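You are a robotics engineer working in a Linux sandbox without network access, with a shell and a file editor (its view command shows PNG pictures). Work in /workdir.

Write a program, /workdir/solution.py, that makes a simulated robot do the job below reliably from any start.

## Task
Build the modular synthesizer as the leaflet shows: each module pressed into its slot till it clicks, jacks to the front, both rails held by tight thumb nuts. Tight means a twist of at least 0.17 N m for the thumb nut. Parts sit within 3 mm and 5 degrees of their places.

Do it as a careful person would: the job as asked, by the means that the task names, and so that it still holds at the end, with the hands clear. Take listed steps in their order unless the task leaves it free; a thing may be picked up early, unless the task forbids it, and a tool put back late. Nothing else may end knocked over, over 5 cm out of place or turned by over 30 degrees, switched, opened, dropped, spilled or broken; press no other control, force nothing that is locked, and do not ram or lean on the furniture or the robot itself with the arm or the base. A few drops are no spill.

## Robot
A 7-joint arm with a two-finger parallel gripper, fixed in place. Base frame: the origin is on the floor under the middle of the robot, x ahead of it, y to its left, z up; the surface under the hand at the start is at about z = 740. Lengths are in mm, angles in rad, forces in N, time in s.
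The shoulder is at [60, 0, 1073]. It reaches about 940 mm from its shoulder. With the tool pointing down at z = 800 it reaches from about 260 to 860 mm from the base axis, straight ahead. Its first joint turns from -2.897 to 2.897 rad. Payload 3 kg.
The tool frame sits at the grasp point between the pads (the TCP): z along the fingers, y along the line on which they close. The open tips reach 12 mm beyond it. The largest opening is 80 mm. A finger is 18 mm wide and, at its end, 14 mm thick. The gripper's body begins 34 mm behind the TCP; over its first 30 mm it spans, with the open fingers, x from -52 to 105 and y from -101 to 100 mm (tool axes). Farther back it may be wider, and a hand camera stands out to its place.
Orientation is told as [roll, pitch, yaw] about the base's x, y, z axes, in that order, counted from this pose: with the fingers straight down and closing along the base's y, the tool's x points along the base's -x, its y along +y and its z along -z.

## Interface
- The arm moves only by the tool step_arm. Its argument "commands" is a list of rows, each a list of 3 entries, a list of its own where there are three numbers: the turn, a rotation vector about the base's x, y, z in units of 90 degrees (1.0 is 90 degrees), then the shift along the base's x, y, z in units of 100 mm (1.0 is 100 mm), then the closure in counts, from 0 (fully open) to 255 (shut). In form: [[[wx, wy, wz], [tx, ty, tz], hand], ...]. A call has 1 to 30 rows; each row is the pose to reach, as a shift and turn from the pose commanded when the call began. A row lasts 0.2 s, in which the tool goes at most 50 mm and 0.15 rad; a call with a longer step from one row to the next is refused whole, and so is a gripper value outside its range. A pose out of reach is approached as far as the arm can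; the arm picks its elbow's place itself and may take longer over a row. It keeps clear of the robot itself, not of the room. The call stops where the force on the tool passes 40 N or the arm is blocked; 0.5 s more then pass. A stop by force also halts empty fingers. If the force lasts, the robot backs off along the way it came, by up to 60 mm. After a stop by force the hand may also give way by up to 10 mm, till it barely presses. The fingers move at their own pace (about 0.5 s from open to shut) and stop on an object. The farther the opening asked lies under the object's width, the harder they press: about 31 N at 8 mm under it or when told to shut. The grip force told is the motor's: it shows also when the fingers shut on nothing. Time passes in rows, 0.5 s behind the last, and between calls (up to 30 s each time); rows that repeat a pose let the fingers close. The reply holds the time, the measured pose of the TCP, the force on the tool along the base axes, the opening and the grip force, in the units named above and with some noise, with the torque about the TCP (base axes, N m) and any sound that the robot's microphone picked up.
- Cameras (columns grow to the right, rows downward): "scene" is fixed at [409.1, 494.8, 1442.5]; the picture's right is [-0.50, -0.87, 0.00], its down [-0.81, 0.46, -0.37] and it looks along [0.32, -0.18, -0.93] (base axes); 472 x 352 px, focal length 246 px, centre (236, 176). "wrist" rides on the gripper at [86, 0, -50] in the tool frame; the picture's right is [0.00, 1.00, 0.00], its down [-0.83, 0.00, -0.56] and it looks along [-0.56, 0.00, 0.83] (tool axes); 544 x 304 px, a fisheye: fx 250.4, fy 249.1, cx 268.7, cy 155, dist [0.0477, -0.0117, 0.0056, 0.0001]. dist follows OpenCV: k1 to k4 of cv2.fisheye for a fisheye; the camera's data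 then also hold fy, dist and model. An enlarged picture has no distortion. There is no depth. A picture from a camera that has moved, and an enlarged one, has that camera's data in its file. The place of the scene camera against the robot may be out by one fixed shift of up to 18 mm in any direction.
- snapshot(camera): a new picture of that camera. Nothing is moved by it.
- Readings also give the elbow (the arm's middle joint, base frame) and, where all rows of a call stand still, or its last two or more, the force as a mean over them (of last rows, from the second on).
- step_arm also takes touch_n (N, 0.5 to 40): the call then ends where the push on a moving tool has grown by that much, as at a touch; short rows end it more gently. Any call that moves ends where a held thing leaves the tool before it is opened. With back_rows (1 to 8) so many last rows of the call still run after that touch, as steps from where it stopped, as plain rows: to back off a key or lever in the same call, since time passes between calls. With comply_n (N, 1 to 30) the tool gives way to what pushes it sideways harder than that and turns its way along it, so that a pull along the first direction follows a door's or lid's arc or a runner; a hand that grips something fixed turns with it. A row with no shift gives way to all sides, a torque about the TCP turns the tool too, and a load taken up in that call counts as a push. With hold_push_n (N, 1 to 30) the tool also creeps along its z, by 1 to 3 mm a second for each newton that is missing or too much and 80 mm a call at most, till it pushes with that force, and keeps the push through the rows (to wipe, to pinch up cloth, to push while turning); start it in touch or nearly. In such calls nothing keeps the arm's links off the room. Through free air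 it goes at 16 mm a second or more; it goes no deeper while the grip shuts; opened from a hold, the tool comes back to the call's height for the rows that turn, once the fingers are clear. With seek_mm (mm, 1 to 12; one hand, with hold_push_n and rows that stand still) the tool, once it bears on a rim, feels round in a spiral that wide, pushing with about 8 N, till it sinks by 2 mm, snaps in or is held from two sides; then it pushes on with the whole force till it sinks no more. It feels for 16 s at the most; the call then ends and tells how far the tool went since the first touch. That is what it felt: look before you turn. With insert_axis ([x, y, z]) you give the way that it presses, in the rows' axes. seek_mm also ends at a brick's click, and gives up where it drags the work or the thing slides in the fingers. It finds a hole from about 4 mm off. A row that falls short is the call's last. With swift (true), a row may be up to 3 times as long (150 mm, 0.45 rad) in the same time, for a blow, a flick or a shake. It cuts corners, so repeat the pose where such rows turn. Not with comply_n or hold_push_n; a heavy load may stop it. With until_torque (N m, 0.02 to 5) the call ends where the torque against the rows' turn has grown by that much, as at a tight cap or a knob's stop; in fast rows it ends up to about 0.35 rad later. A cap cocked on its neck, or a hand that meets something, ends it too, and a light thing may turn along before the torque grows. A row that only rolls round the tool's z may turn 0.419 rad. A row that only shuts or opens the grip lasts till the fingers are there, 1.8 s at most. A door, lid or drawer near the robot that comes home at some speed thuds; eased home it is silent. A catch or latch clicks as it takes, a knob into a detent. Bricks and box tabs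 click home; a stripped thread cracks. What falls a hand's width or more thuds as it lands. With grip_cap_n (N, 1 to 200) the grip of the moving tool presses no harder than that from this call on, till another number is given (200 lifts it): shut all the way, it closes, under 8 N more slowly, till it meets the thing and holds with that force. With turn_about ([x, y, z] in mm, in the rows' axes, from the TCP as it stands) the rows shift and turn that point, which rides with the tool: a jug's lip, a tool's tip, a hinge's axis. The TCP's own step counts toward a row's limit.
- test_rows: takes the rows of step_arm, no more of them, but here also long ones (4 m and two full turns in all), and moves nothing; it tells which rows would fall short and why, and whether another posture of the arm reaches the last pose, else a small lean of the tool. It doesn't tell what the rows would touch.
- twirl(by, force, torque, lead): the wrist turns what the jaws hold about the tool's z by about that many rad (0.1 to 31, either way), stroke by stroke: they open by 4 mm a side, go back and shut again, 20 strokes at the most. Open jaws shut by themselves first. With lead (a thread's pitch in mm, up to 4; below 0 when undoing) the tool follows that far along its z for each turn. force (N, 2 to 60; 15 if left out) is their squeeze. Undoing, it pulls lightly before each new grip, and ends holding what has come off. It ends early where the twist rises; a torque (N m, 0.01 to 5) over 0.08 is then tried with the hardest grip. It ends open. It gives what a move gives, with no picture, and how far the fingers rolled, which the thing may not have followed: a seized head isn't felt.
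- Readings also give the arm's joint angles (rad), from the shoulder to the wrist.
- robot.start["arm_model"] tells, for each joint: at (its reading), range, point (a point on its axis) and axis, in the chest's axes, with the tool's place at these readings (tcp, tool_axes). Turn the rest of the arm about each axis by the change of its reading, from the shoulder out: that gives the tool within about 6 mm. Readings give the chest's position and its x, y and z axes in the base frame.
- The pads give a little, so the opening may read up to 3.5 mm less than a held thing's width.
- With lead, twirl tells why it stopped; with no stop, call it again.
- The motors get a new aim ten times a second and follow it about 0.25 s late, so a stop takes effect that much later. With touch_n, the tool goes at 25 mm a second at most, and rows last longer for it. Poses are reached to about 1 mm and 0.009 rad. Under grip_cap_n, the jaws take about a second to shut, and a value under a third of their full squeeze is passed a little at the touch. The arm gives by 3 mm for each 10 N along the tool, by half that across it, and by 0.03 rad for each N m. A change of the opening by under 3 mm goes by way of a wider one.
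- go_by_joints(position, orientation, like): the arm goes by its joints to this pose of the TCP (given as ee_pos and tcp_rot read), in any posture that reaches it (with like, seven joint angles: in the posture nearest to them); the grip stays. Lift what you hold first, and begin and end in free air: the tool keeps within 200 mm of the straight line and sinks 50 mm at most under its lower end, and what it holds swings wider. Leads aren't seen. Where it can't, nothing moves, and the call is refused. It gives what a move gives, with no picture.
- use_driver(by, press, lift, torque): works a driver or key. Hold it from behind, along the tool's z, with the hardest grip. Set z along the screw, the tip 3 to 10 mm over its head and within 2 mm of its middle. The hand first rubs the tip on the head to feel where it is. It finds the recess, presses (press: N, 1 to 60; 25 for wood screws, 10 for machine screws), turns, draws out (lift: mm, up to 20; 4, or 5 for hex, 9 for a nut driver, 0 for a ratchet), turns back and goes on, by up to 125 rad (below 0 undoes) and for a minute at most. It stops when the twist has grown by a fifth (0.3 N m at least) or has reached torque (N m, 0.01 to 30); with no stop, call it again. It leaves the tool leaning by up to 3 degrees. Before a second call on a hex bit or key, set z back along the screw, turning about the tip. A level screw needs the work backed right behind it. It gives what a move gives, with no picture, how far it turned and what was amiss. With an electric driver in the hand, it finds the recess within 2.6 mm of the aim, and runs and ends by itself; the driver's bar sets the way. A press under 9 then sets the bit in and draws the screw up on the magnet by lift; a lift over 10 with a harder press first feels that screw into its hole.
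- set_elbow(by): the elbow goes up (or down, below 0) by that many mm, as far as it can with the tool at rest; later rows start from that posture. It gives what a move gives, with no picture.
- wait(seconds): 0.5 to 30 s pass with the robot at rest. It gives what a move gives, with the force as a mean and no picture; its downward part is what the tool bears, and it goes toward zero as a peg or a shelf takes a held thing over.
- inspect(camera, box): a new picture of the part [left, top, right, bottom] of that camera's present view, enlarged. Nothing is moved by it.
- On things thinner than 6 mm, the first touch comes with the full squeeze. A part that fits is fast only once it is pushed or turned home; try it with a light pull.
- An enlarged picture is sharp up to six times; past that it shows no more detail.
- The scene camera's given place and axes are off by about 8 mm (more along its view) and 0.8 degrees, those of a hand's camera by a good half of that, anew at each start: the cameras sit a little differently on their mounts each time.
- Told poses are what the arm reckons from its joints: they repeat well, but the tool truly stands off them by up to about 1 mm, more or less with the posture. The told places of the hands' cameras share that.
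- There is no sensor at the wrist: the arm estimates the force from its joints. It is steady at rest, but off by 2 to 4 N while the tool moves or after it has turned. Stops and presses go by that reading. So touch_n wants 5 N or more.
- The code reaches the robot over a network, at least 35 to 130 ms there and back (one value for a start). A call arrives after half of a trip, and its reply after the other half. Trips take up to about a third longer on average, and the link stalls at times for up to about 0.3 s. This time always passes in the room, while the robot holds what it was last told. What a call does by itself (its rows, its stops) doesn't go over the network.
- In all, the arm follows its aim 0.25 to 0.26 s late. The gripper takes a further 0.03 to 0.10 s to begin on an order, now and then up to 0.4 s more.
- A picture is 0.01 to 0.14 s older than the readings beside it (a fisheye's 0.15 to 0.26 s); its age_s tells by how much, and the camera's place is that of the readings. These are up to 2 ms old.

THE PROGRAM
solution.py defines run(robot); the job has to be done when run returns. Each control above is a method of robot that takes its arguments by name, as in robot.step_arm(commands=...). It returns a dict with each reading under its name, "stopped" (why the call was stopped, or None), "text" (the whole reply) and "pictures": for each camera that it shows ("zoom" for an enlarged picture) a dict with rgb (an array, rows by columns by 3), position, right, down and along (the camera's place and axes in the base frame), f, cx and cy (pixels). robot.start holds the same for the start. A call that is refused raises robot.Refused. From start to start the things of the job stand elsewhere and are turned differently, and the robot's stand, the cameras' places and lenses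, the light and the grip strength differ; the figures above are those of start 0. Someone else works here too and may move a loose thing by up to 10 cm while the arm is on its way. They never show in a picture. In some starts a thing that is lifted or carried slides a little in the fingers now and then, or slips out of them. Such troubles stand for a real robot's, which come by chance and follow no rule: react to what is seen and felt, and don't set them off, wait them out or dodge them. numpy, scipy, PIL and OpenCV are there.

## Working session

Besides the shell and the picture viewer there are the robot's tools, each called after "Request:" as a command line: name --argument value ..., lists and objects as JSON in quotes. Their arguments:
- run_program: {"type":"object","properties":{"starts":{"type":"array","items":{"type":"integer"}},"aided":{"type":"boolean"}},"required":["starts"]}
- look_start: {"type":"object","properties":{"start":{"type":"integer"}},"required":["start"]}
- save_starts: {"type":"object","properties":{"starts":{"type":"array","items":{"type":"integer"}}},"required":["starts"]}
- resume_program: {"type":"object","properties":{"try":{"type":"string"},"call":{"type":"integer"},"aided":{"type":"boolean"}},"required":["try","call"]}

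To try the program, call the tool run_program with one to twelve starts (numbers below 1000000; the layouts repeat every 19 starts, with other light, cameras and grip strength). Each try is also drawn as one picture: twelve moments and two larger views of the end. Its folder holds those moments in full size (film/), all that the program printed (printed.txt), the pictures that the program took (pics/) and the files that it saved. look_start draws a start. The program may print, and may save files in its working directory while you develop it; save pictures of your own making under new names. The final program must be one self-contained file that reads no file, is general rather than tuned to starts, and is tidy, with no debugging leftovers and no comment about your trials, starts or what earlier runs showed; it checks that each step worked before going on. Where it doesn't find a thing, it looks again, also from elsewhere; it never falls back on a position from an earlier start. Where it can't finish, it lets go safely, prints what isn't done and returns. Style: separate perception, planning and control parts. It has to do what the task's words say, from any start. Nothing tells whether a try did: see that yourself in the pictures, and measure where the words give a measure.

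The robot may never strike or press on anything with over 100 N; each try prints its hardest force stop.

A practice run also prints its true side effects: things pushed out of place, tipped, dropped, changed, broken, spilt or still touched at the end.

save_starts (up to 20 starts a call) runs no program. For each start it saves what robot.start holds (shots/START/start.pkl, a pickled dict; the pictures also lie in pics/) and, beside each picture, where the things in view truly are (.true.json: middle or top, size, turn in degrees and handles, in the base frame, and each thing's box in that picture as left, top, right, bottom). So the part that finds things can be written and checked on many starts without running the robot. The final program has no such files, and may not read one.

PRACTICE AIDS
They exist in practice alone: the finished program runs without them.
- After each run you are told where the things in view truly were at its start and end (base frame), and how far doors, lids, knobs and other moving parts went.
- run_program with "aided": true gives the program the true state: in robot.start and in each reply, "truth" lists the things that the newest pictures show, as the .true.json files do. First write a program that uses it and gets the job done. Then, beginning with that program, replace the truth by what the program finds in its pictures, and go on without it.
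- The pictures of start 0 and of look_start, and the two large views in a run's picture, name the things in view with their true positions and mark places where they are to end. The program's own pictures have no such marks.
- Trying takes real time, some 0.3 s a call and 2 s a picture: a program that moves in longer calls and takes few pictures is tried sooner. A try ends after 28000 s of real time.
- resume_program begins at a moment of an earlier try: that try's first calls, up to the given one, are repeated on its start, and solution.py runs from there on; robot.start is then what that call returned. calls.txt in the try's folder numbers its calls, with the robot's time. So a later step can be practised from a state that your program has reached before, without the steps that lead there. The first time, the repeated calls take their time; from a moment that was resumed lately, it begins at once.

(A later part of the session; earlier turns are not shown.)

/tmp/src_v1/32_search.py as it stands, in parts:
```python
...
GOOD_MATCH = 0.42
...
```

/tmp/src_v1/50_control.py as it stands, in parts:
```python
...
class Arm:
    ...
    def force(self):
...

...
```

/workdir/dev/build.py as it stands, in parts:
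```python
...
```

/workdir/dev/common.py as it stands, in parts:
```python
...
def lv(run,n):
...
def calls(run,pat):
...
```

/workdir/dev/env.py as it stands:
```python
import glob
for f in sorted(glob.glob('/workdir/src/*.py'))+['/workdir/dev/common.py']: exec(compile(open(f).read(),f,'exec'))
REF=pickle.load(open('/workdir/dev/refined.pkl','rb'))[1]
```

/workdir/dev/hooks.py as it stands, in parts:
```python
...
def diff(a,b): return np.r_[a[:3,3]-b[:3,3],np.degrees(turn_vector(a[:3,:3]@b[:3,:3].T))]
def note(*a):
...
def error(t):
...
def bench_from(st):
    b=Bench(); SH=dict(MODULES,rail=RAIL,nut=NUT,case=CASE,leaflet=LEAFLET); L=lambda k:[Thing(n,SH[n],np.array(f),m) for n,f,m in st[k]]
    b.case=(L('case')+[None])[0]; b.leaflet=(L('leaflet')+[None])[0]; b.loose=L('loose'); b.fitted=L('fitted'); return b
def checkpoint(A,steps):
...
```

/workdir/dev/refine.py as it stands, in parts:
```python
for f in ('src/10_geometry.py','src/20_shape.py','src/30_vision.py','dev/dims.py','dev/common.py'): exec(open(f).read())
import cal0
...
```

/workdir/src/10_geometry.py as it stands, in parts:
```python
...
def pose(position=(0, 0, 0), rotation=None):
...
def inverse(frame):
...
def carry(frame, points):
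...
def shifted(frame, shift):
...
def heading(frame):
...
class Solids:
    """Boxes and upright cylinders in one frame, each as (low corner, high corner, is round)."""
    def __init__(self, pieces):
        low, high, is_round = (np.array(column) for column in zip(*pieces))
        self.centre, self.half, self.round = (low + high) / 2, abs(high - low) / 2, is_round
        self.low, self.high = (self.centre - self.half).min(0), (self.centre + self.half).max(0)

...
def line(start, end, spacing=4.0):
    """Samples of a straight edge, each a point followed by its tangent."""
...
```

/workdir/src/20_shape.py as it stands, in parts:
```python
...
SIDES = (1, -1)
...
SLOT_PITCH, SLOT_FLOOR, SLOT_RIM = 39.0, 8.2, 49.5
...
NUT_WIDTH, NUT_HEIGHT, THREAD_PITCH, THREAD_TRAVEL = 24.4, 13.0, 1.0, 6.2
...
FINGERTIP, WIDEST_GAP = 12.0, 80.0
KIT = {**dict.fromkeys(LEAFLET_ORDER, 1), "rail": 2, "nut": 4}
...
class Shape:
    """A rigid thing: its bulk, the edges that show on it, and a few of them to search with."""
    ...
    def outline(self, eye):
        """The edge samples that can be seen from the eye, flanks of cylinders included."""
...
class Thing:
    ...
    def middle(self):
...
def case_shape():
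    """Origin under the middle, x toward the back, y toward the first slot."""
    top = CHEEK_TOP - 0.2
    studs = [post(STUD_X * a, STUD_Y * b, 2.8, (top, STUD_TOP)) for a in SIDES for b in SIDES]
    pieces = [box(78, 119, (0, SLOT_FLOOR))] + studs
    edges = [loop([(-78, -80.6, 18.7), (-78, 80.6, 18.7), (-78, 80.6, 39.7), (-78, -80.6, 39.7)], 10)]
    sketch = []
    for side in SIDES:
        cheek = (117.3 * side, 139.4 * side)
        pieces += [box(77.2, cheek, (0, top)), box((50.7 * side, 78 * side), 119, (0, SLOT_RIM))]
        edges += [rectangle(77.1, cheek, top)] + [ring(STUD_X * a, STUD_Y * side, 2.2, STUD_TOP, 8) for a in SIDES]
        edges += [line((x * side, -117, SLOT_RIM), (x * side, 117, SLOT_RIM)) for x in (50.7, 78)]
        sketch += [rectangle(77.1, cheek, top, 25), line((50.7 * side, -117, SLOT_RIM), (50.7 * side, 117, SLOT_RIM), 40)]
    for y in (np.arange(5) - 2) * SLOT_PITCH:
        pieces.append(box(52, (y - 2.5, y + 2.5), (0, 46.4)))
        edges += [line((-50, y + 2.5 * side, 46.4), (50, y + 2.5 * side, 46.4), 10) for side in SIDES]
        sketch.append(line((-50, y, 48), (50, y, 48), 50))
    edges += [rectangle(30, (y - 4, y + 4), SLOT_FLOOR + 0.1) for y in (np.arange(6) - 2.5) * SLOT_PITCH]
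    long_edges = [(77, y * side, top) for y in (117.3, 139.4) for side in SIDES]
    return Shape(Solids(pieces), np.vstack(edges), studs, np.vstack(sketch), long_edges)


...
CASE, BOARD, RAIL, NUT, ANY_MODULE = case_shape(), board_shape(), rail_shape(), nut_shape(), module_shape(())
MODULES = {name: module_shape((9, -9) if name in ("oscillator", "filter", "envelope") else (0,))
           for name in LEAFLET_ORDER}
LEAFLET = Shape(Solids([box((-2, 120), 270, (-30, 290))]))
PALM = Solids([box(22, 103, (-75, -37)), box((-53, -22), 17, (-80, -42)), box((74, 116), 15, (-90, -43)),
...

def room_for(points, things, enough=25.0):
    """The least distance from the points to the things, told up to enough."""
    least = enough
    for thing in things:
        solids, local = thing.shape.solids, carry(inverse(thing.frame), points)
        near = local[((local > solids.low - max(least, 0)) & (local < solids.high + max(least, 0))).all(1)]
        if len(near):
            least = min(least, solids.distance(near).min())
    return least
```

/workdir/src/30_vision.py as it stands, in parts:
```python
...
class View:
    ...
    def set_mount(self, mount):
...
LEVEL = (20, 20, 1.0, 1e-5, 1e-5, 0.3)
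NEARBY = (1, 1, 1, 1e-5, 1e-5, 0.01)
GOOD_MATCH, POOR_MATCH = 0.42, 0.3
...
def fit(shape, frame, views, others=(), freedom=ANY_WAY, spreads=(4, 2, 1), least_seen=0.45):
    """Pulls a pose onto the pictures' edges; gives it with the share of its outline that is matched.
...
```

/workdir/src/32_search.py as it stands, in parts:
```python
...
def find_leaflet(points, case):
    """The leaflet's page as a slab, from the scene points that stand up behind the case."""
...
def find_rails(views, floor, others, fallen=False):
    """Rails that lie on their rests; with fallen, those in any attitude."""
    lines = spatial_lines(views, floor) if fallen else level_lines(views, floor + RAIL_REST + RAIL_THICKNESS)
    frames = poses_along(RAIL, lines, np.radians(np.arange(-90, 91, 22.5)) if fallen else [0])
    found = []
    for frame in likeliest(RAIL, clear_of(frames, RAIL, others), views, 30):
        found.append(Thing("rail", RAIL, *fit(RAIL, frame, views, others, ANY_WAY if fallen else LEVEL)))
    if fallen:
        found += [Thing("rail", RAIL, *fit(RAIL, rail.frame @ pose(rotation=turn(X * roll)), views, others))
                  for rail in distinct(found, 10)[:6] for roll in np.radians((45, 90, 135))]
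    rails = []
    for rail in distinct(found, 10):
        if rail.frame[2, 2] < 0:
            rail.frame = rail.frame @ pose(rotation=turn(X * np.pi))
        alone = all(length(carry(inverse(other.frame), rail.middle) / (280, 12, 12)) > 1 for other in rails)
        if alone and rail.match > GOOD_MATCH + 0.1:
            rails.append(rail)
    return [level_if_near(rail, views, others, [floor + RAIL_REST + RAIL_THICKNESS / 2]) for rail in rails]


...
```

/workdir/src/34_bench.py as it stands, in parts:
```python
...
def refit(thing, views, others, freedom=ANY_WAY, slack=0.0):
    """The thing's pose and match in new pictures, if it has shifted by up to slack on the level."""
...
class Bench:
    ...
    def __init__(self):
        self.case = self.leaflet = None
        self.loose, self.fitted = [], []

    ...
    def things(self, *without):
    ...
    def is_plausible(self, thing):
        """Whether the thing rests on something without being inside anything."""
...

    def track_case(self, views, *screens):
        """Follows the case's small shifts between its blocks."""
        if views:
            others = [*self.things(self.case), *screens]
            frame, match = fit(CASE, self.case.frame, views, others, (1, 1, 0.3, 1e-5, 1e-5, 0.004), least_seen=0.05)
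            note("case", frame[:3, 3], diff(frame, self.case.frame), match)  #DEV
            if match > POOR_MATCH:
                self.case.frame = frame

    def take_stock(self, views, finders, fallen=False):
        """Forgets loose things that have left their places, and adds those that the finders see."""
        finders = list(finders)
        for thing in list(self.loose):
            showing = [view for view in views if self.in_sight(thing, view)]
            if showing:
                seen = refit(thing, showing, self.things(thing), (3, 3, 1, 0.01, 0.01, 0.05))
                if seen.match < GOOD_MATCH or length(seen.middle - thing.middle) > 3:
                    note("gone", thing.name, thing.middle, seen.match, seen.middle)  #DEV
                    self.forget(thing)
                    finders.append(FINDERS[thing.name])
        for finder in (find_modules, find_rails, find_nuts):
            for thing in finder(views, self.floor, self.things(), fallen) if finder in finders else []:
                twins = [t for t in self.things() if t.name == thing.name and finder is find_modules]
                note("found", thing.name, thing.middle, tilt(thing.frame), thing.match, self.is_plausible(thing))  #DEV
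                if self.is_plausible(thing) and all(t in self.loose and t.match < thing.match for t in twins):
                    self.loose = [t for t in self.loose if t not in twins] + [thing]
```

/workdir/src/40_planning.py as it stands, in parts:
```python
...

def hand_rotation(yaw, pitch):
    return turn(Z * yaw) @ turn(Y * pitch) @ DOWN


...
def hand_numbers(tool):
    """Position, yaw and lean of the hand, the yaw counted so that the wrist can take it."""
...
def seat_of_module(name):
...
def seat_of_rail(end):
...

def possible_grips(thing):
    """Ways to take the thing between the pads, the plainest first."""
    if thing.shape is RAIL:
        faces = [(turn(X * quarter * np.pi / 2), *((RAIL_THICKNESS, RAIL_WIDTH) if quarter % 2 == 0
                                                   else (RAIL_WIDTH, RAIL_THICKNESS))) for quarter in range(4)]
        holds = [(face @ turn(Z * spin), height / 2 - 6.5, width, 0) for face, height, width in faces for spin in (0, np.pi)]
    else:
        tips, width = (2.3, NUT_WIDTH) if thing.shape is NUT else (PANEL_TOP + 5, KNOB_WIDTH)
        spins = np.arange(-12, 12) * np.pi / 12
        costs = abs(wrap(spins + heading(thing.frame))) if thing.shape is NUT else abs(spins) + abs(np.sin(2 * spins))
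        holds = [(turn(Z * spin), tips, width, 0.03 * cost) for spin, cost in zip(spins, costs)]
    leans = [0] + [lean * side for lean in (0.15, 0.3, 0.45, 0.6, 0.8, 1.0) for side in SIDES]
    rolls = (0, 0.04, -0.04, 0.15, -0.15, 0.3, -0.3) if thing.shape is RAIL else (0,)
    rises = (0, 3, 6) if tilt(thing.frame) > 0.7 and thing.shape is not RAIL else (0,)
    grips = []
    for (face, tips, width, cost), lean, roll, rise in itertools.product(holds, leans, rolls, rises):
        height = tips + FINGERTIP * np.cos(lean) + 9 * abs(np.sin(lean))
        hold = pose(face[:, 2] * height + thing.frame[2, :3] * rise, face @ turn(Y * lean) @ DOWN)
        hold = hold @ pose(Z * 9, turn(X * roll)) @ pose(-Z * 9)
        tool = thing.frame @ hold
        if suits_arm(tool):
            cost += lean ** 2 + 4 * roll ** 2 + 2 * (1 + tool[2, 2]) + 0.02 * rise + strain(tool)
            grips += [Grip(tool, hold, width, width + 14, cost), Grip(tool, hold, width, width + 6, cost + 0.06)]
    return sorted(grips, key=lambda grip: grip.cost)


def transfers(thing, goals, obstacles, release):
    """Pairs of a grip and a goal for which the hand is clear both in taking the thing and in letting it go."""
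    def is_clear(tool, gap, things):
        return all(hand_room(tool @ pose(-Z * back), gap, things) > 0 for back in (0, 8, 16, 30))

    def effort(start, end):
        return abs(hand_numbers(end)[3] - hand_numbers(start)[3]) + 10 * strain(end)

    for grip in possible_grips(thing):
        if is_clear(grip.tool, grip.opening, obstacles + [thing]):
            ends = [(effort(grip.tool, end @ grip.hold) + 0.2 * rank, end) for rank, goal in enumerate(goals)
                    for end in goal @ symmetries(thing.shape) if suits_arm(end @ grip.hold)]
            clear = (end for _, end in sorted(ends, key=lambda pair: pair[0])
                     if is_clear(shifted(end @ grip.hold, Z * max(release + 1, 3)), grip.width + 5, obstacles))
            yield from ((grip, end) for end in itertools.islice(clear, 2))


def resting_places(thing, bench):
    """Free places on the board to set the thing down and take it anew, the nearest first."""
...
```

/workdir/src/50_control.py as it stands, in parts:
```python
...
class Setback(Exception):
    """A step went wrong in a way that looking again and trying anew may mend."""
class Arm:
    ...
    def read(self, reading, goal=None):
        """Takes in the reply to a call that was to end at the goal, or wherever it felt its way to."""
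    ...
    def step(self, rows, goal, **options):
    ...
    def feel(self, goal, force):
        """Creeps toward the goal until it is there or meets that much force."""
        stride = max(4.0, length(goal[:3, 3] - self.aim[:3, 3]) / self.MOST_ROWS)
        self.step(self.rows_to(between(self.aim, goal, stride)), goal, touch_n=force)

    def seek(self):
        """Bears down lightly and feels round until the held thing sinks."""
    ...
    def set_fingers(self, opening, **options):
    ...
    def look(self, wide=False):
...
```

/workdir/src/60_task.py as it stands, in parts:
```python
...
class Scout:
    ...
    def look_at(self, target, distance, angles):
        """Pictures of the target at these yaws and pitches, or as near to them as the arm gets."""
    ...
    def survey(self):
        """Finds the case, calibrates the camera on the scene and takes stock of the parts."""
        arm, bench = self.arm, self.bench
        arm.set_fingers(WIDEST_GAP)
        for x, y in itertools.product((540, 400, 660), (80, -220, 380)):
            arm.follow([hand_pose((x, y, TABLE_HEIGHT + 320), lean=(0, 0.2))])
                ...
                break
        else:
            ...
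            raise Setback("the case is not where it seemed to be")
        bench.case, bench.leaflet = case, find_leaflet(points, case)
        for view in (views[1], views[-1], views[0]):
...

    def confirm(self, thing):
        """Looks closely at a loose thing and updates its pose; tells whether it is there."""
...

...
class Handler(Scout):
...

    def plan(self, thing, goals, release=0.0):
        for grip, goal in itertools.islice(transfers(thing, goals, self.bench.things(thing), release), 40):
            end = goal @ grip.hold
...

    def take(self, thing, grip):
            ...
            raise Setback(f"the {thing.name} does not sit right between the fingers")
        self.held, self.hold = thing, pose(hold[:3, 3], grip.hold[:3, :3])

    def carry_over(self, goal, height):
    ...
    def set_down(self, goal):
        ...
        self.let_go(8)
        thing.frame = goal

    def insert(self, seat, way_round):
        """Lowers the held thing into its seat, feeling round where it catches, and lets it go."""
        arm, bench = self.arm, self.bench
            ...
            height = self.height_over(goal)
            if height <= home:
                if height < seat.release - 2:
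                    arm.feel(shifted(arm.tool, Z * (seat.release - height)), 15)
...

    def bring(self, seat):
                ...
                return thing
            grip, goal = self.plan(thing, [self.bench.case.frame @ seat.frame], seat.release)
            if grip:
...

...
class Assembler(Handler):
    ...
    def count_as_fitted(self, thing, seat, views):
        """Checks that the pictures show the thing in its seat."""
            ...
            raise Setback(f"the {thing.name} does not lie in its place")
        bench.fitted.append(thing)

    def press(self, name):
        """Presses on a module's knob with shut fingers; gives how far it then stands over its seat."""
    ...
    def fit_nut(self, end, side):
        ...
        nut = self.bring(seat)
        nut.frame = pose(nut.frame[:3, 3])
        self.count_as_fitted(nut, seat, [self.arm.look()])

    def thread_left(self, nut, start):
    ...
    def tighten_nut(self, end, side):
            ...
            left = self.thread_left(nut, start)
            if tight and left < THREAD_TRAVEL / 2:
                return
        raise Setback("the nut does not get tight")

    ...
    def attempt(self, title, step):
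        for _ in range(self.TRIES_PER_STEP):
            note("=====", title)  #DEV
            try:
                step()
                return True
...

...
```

```bash
cd /workdir && cat > dev/t8.py <<'E'
exec(open('/workdir/dev/env.py').read())
ENDS=Shape(RAIL.solids,RAIL.edges[(abs(RAIL.edges[:,0])>120)&(abs(RAIL.edges[:,3])<0.9)])
for run in ('024_start98','024_start100'):
  for n in sorted(set(calls(run,'found rail')))[:5]:
    if n<25: n=6
    v=lv(run,n); b=v.bench
    if b.case is None: w=lv(run,calls(run,'confirm osc')[0]); b=w.bench; v.set_mount(np.array(w.state['mount']))
    oth=[t for t in b.things() if t not in b.loose]
    for r in find_rails([v],b.floor,oth): print(run,n,r.middle,round(r.match,2),round(fit(ENDS,r.frame,[v],oth,NEARBY,(1,))[1],2))
E
python3 dev/t8.py; cat dev/t4.py dev/t5.py; ls runs/*/d[rn]*.pkl | head -40 | tr '\n' ' '
```

```text
024_start98 6 [457.77 260.26 765.14] 0.89 0.87
024_start98 6 [505.86 260.32 765.06] 0.86 0.85
024_start98 210 [456.73 260.52 765.02] 0.89 0.88
024_start98 210 [440.54 270.85 765.51] 0.58 0.0
024_start98 227 [457.31 260.83 765.1 ] 0.86 0.86
024_start98 227 [437.76 368.71 765.38] 0.59 0.0
024_start98 244 [457.51 260.57 765.4 ] 0.85 0.5
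024_start98 244 [438.18 259.88 765.44] 0.6 0.0
024_start98 247 [457.11 260.43 765.62] 0.9 0.87
024_start98 247 [438.6  167.04 765.41] 0.56 0.0
024_start100 6 [507.58 -89.1  765.21] 0.89 0.87
024_start100 6 [555.74 -89.08 765.19] 0.87 0.86
024_start100 6 [491.23 -88.24 765.01] 0.52 0.0
024_start100 192 [507.28 -89.41 764.64] 0.89 0.88
024_start100 192 [ 487.76 -183.51  764.82] 0.54 0.0
024_start100 195 [507.69 -89.11 764.94] 0.91 0.88
024_start100 195 [492.03 -86.9  764.53] 0.61 0.02
024_start100 202 [507.65 -89.34 764.95] 0.85 0.86
exec(open('dev/env.py').read())
GOOD_MATCH=.3
def show(things,V):
    for t in things:
        key={'nut':'thumb','rail':'clamp'}.get(t.name,t.name)
        c=[x for v in V for x in v.truth if x['name'].startswith(key)]
        if not c: print('   ',t.name,'NO TRUTH',diff(t.frame,np.eye(4)),round(t.match,2)); continue
        x=min(c,key=lambda x:length(t.middle-x['centre']))
        print('   ',t.name,t.middle-x['centre'],'yaw',round(wrap(np.degrees(heading(t.frame))-x['yaw']-90*(t.name!='rail'),180 if t.name=='rail' else 360),1) if t.name!='nut' else '','tilt',round(np.degrees(tilt(t.frame))),x['tilt'],'m',round(t.match,2))
if __name__=='__main__':
  for s in (40,44,50,56):
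    vs=[loadview(f'runs/015_start{s}/c{i}.pkl',REF[s]) for i in range(6)]
    c=Thing('case',CASE,trueframe([t for t in vs[0].truth if 'case' in t['name']][0])); print(s)
    t=time.time(); ms=[]
    for i in (1,5): ms+=find_modules([vs[i]],754,[c])
    show(ms,vs); t1=time.time()
    show(find_rails([vs[0]],754,[c]+ms),vs); t2=time.time()
    for i in (1,5): show(find_nuts([vs[i]],754,[c]+ms),vs)
    print(t1-t,t2-t1,time.time()-t2)
__name__='x'; exec(open('dev/t4.py').read())
GOOD_MATCH=.38
vs=[loadview(f'runs/014_start21/v{i}.pkl') for i in range(9)]; REF[21],P21=calibrate(vs)
ims=[]
for s,n,f in ((21,'d1_0',find_modules),(21,'d2_1',find_modules),(21,'dr0',find_rails),(31,'dr0',find_rails),(31,'dn1',find_nuts),(21,'d2_1',find_nuts)):
    vs=[loadview(f'runs/014_start{s}/{n}_{i}.pkl',REF[s]) for i in range(3)]
    c=Thing('case',CASE,trueframe([t for t in loadview(f'runs/014_start{s}/v0.pkl').truth if 'case' in t['name']][0])); 
    o=[c,Thing('leaflet',Shape(Solids([box((-3,120),270,(-30,290))])),c.frame@pose((135,0,0),turn(Y*.52)))]
    if f is not find_modules: o+=[Thing('m',ANY_MODULE,trueframe(t)) for t in vs[0].truth if ' module' in t['name']]
    t=time.time(); r=f(vs,754,o,True); print(s,n,round(time.time()-t,1)); show(r,vs)
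    ims.append(draw(vs[0],[(t.shape,t.frame) for t in r],1.7))
montage(ims,2)
runs/014_start21/dr0_0.pkl runs/014_start21/dr0_1.pkl runs/014_start21/dr0_2.pkl runs/014_start31/dn1_0.pkl runs/014_start31/dn1_1.pkl runs/014_start31/dn1_2.pkl runs/014_start31/dr0_0.pkl runs/014_start31/dr0_1.pkl runs/014_start31/dr0_2.pkl 
```

```bash
cd /workdir && cat > dev/ed.py <<'E'
def sub(p,*pairs):
    p='/workdir/src/'+p; s=open(p).read()
    for a,b in zip(pairs[::2],pairs[1::2]):
        assert s.count(a)==1,(s.count(a),a)
        s=s.replace(a,b)
    open(p,'w').write(s)
E
python3 - <<'E'
exec(open('/workdir/dev/ed.py').read())
sub('10_geometry.py','''        low, high, is_round = (np.array(column) for column in zip(*pieces))
''','''        self.pieces = pieces
        low, high, is_round = (np.array(column) for column in zip(*pieces))
''')
sub('20_shape.py',"edges += [line((x * side, -117, SLOT_RIM), (x * side, 117, SLOT_RIM)) for x in (50.7, 78)]",
"edges += [line((x * side, -117, SLOT_RIM), (x * side, 117, SLOT_RIM)) for x in (50.7, 78)]",
'''LEAFLET = Shape(''','''RAIL_ENDS = Shape(RAIL.solids, RAIL.edges[(abs(RAIL.edges[:, 0]) > 120) & (abs(RAIL.edges[:, 3]) < 0.9)])
LEAFLET = Shape(''',
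'''def room_for(''','''def joined(things):
    """Things that stand square to the first of them, as one thing in its frame."""
    pieces, edges, posts = [], [], []
    for thing in things:
        place, shape = inverse(things[0].frame) @ thing.frame, thing.shape
        pieces += [(*carry(place, (low, high)), is_round) for low, high, is_round in shape.solids.pieces]
        posts += [(*carry(place, (low, high)), True) for low, high, _ in shape.posts]
        edges.append(np.c_[carry(place, shape.edges[:, :3]), shape.edges[:, 3:] @ place[:3, :3].T])
    shape = Shape(Solids(pieces), np.vstack(edges), posts)
    shape.sketch = shape.outline(1000 * Z)[::12]
    return Thing(things[0].name, shape, things[0].frame)


def room_for(''')
sub('32_search.py','''        if alone and rail.match > GOOD_MATCH + 0.1:
            rails.append(rail)''','''        ends_match = fit(RAIL_ENDS, rail.frame, views, others, NEARBY, (1,))[1]
        if alone and rail.match > GOOD_MATCH + 0.05 and ends_match > POOR_MATCH - 0.1:
            rails.append(rail)''')
sub('34_bench.py','''        self.case = self.leaflet = None
''','''        self.case = self.case_home = self.leaflet = None
''',
'''    def track_case(self, views, *screens):
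        """Follows the case's small shifts between its blocks."""
        if views:
            others = [*self.things(self.case), *screens]
            frame, match = fit(CASE, self.case.frame, views, others, (1, 1, 0.3, 1e-5, 1e-5, 0.004), least_seen=0.05)
            note("case", frame[:3, 3], diff(frame, self.case.frame), match)  #DEV
            if match > POOR_MATCH:
                self.case.frame = frame
''','''    def move_case(self, frame):
        motion = frame @ inverse(self.case.frame)
        for thing in [self.case, *self.fitted]:
            thing.frame = motion @ thing.frame

    def track_case(self, views, *screens):
        """Follows the case's small shifts between its blocks."""
        if views:
            work, play = joined([self.case, *self.fitted]), (1, 1, 0.3, 1e-5, 1e-5, 0.004)
            frame, match = fit(work.shape, self.case_home, views, [*self.loose, *screens], play, least_seen=0.02)
            note("case", frame[:3, 3], diff(frame, self.case_home), match, error(Thing("module case", CASE, frame)))  #DEV
            if match > POOR_MATCH:
                self.move_case(frame)

    def locate_case(self, views):
        """Finds the case and what is in it anew; tells whether it is near where it was."""
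        work = refit(joined([self.case, *self.fitted]), views, self.loose, LEVEL, 24)
        note("located", work.frame[:3, 3], diff(work.frame, self.case_home), work.match)  #DEV
        if work.match > POOR_MATCH:
            self.case_home = work.frame
            self.move_case(work.frame)
        return work.match > POOR_MATCH

    def add(self, thing):
        """Takes a loose thing into the stock, which keeps the best matched up to the kit's number."""
        kin = sorted([thing, *(t for t in self.loose if t.name == thing.name)], key=lambda t: -t.match)
        wanted = KIT[thing.name] - sum(t.name == thing.name for t in self.fitted)
        self.loose = [t for t in self.loose if t not in kin] + kin[:wanted]
''',
'''                twins = [t for t in self.things() if t.name == thing.name and finder is find_modules]
''','',
'''                if self.is_plausible(thing) and all(t in self.loose and t.match < thing.match for t in twins):
                    self.loose = [t for t in self.loose if t not in twins] + [thing]''','''                if self.is_plausible(thing):
                    self.add(thing)''')
sub('40_planning.py','''def possible_grips(thing):
    """Ways to take the thing between the pads, the plainest first."""''','''def possible_grips(thing, exact):
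    """Ways to take the thing between the pads, the plainest first; unless exact, also askew ones."""''',
'''    rolls = (0, 0.04, -0.04, 0.15, -0.15, 0.3, -0.3) if thing.shape is RAIL else (0,)
''','''    rolls = [0] + [0.04, -0.04] * (thing.shape is RAIL) + [0.15, -0.15, 0.3, -0.3] * (not exact)
''',
"height = tips + FINGERTIP * np.cos(lean) + 9 * abs(np.sin(lean))","height = tips + FINGERTIP * np.cos(lean) + 9 * abs(np.sin(lean)) + 27 * abs(roll) * (thing.shape is not RAIL)",
'''def transfers(thing, goals, obstacles, release):''','''def transfers(thing, grips, goals, obstacles, release):''',
"for grip in possible_grips(thing):","for grip in grips:")
sub('60_task.py','''        bench.case, bench.leaflet = case, find_leaflet(points, case)''','''        bench.case, bench.case_home, bench.leaflet = case, case.frame, find_leaflet(points, case)''',
'''    def plan(self, thing, goals, release=0.0):
        for grip, goal in itertools.islice(transfers(thing, goals, self.bench.things(thing), release), 40):''','''    def plan(self, thing, goals, seat=None):
        """A grip and a goal within the arm's reach; the goals are mere resting places unless a seat is given."""
        grips, release = possible_grips(thing, exact=seat is not None), seat.release if seat else 0
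        for grip, goal in itertools.islice(transfers(thing, grips, goals, self.bench.things(thing), release), 40):''',
"seat.frame], seat.release)","seat.frame], seat)",
'''        self.held, self.hold = thing, pose(hold[:3, 3], grip.hold[:3, :3])
''','''        if arm.feel(shifted(arm.aim, Z * 10), 16):
            arm.set_fingers(grip.opening)
            raise Setback(f"the {thing.name} is stuck")
        self.held, self.hold = thing, pose(hold[:3, 3], grip.hold[:3, :3])
''',
'''            if height <= home:
''','''            if -3.2 < height <= home:
''',
'''    def confirm(self, thing):''','''    def inspect_case(self):
        """Looks at the case from three sides and finds its place anew; gives those pictures."""
        case = self.bench.case
        views = self.look_at(case.middle, 300, [(heading(case.frame) + yaw, pitch) for yaw, pitch in CASE_ANGLES])
        if not views or not self.bench.locate_case(views):
            raise Setback("the case is not where it was")
        return views

    def confirm(self, thing):''',
'''        for _ in range(self.TRIES_PER_STEP):
            note("=====", title)  #DEV
            try:
                step()''','''        for number in range(self.TRIES_PER_STEP):
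            note("=====", title)  #DEV
            try:
                if self.bench.case and number % 3 == 2:
                    self.inspect_case()
                step()''',
'''        bench.fitted.append(thing)

    def press(''','''        thing.frame = goal
        bench.fitted.append(thing)

    def press(''',
'''        nut.frame = pose(nut.frame[:3, 3])
        self.count_as_fitted(nut, seat, [self.arm.look()])
''','''        felt = nut.frame[:3, 3]
        self.count_as_fitted(nut, seat, [self.arm.look()])
        nut.frame = pose(felt, nut.frame[:3, :3])
''',
'''            if tight and left < THREAD_TRAVEL / 2:
''','''            if tight and left < THREAD_TRAVEL / 2:
                nut.frame = shifted(nut.frame, -Z * THREAD_TRAVEL)
''')
sub('40_planning.py','''

def hand_rotation(''','''CASE_ANGLES = ((0.8, 0), (0, 0.25), (-0.8, 0))


def hand_rotation(''')
E
sed -i 's/(-40, -255, 200), 0, 0.25))CASE_ANGLES/(-40, -255, 200), 0, 0.25))\nCASE_ANGLES/' src/40_planning.py; sed -n 5,16p src/40_planning.py
sed -i 's/b.leaflet=(L/b.case_home=b.case and b.case.frame; b.leaflet=(L/' dev/hooks.py
cat > dev/t8.py <<'E'
exec(open('/workdir/dev/env.py').read())
v=lv('024_start97',214); b=v.bench
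for xy in ((795,360),(800,345),(810,350),(778,428)):
    nut=Thing('nut',NUT,pose((*xy,b.floor))); b.loose=[nut]
    t=time.time(); r=list(itertools.islice(transfers(nut,possible_grips(nut,False),resting_places(nut,b),b.things(nut),0),1))
    print(xy,[(hand_numbers(g.tool),g.opening,g.cost,e[:3,3]) for g,e in r],time.time()-t)
VERBOSE=False
for run in ('024_start101','024_start103','024_start99','024_start102'):
  home=lv(run,calls(run,'confirm osc')[0]).bench.case.frame
  for n in calls(run,' held ')[3:10]:
    v=lv(run,n); b=v.bench; b.case.frame=home; b.case_home=home
    k=0
    for t in b.fitted:
        if t.name in MODULES: t.frame=home@seat_of_module(t.name).frame
        elif t.name=='rail': t.frame=home@seat_of_rail(1 if t.middle[0]>home[0,3] else -1).frame
        else: t.frame=pose(t.frame[:3,3]-6.2*Z,home[:3,:3])
    t0=time.time(); b.track_case([v]); print(run,n,diff(b.case.frame,home),[np.array(t['centre'][:2])-home[:2,3] for t in v.truth if 'case' in t['name']],round(time.time()-t0,1))
E
python3 dev/t8.py
```

```text
DOWN = np.diag([-1.0, 1.0, -1.0])
SHOULDER, ARM_LENGTH = np.array([60.0, 0.0, 1073.0]), 719.0
WRIST_BEHIND, WRIST_ASIDE, WRIST_RANGE = 207.0, 88.0, (-1.8, 3.35)
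PALM_SKIN = PALM.skin(7)
SURVEY_POSES = (((-90, 0, 256), 0, 0.25), ((-40, 255, 200), 0, 0.25), ((-50, 130, 176), -0.7, 0),
                ((-30, 0, 176), 0, -0.3), ((-50, -130, 176), 0.7, 0), ((-40, -255, 200), 0, 0.25))
CASE_ANGLES = ((0.8, 0), (0, 0.25), (-0.8, 0))


def hand_rotation(yaw, pitch):
    return turn(Z * yaw) @ turn(Y * pitch) @ DOWN

(795, 360) [(array([793.7 , 359.65, 771.18,  -1.31,   0.04,  -0.14]), 38.4, np.float64(0.24494419324012395), array([752.56, 375.38, 752.94]))] 0.6425421237945557
(800, 345) [(array([797.34, 344.94, 776.15,   1.59,  -0.15,  -0.3 ]), 30.4, np.float64(0.6004057095151276), array([752.56, 375.38, 752.94]))] 2.264648675918579
(810, 350) [(array([807.34, 349.94, 776.15,   1.59,  -0.15,  -0.3 ]), 30.4, np.float64(0.6850587867080102), array([752.56, 375.38, 752.94]))] 1.9547467231750488
(778, 428) [(array([778.  , 428.  , 769.36,   0.52,   0.15,  -0.26]), 38.4, np.float64(0.2363437771530589), array([752.55, 425.38, 752.94]))] 0.3511624336242676Traceback (most recent call last):
  File "/workdir/dev/t8.py", line 11, in <module>
    v=lv(run,n); b=v.bench; b.case.frame=home; b.case_home=home
  File "/workdir/dev/common.py", line 32, in lv
    d=pickle.load(open(f'/workdir/runs/{run}/v{n:03d}.pkl','rb')); p=dict(d['pic'])
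                  ~~~~^^^^^^^^^^^^^^^^^^^^^^^^^^^^^^^^^^^^^^^^^^
FileNotFoundError: [Errno 2] No such file or directory: '/workdir/runs/024_start101/v084.pkl'
```

```bash
cd /workdir && python3 - <<'E'
exec(open('/workdir/dev/ed.py').read())
sub('40_planning.py','''    rolls = [0] + [0.04, -0.04] * (thing.shape is RAIL) + [0.15, -0.15, 0.3, -0.3] * (not exact)
''','''    rolls = [0.04] * (thing.shape is RAIL) + ([] if exact else [0.1, 0.15, 0.2] if thing.shape is NUT else [0.15, 0.3])
''',
"leans = [0] + [lean * side for lean in (0.15, 0.3, 0.45, 0.6, 0.8, 1.0) for side in SIDES]","leans = (0.15, 0.3, 0.45, 0.6, 0.8, 1.0)",
"itertools.product(holds, leans, rolls, rises)","itertools.product(holds, both_ways(leans), both_ways(rolls), rises)",
'''def possible_grips(''','''def both_ways(angles):
    return [0] + [angle * side for angle in angles for side in SIDES]


def possible_grips(''')
sub('50_control.py','''        """Creeps toward the goal until it is there or meets that much force."""''','''        """Creeps toward the goal; tells whether that much force stopped it."""''',
'''goal, touch_n=force)
''','''goal, touch_n=force)
        return bool(self.reading["stopped"])
''')
E
sed -i "s/calls(run,' held ')/calls(run,r't\\\\d+ held ')/" dev/t8.py; python3 dev/t8.py
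```

```text
(795, 360) [(array([793.27, 359.54, 772.46,  -1.31,   0.05,  -0.19]), 38.4, np.float64(0.2443586658933752), array([752.56, 375.38, 752.94]))] 0.8835649490356445
(800, 345) [(array([798.21, 344.97, 773.67,   1.59,  -0.15,  -0.2 ]), 38.4, np.float64(0.4249662264980142), array([752.56, 375.38, 752.94]))] 2.522976875305176
(810, 350) [(array([810.54, 351.71, 775.19,  -0.31,  -0.31,  -0.38]), 38.4, np.float64(0.784348602588905), array([752.56, 375.38, 752.94]))] 4.18711519241333
(778, 428) [(array([778.  , 428.  , 769.36,   0.52,   0.15,  -0.26]), 38.4, np.float64(0.2363437771530589), array([752.55, 425.38, 752.94]))] 0.9660968780517578
024_start101 106 [ 0.12  0.03  0.35 -0.    0.   -0.13] [array([ 0.59, -1.  ])] 0.2
024_start101 130 [-0.35 -0.04  0.31 -0.    0.   -0.02] [array([ 0.59, -1.  ])] 0.2
024_start101 154 [-0.16  0.03  0.35 -0.    0.   -0.03] [array([ 0.59, -1.  ])] 0.4
024_start101 216 [ 0.94 -0.81  0.41  0.    0.   -0.15] [array([ 0.59, -1.  ])] 0.6
024_start101 267 [ 1.73  0.06  0.05 -0.    0.   -0.28] [array([ 0.59, -1.  ])] 0.4
024_start101 307 [-0.67  0.72  0.73 -0.   -0.    0.13] [array([ 0.59, -1.  ])] 0.3
024_start101 348 [-0.02 -0.06  0.23 -0.    0.    0.08] [array([ 0.59, -2.  ])] 1.0
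024_start103 105 [ 0.29  0.19  0.12  0.   -0.   -0.08] [array([-0.12, -0.53])] 0.1
024_start103 129 [ 0.11 -0.02  0.11  0.   -0.   -0.05] [array([-0.12, -0.53])] 0.2
024_start103 153 [ 0.21 -0.37  0.21  0.    0.    0.  ] [array([-0.12, -0.53])] 0.2
024_start103 215 [-0.13 -0.17  0.36  0.    0.   -0.2 ] [array([-0.12, -0.53])] 0.3
024_start103 254 [ 0.97  0.55 -0.17  0.    0.   -0.16] [array([0.88, 0.47])] 0.3
024_start103 293 [-0.59  0.35  0.34 -0.   -0.    0.09] [array([-0.12,  0.47])] 0.3
024_start103 333 [ 0.75 -0.08  0.38  0.   -0.   -0.5 ] [array([-0.12,  0.47])] 0.3
024_start99 117 [ 0.19 -0.21  0.09  0.   -0.    0.11] [array([ 0.12, -0.61])] 0.2
024_start99 141 [ 0.52  0.12  0.27 -0.    0.    0.12] [array([ 0.12, -0.61])] 0.2
024_start99 165 [ 0.08  0.59 -0.14 -0.    0.    0.11] [array([ 0.12, -0.61])] 0.3
024_start99 227 [-0.03 -0.6   0.15  0.   -0.    0.07] [array([ 0.12, -0.61])] 0.3
024_start99 267 [-0.28 -0.5   0.02  0.   -0.    0.1 ] [array([ 0.12, -0.61])] 0.4
024_start99 307 [ 0.06 -0.58  0.5  -0.   -0.    0.23] [array([-0.88, -0.61])] 0.4
024_start99 347 [ 0.29 -1.11  0.03 -0.    0.    0.18] [array([-0.88, -1.61])] 0.4
024_start102 117 [ 0.25  0.21  0.23 -0.    0.   -0.1 ] [array([ 0.52, -0.36])] 0.3
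024_start102 141 [-0.22  0.28 -0.21 -0.    0.   -0.07] [array([ 0.52, -0.36])] 0.2
024_start102 166 [ 0.3  -0.01  0.24 -0.    0.   -0.08] [array([ 0.52, -0.36])] 0.2
024_start102 228 [-0.6  -1.99  0.23  0.   -0.   -0.11] [array([ 0.52, -0.36])] 0.3
024_start102 270 [ 0.07 -1.01  0.14  0.    0.   -0.12] [array([-0.48, -1.36])] 0.5
024_start102 310 [-0.77 -0.4   0.69 -0.    0.   -0.08] [array([ 0.52, -0.36])] 0.4
024_start102 349 [ 0.49 -0.75  0.25 -0.    0.   -0.31] [array([ 0.52, -1.36])] 0.5
```

```bash
cd /workdir && python3 dev/build.py
```

```text
1699 lines
```

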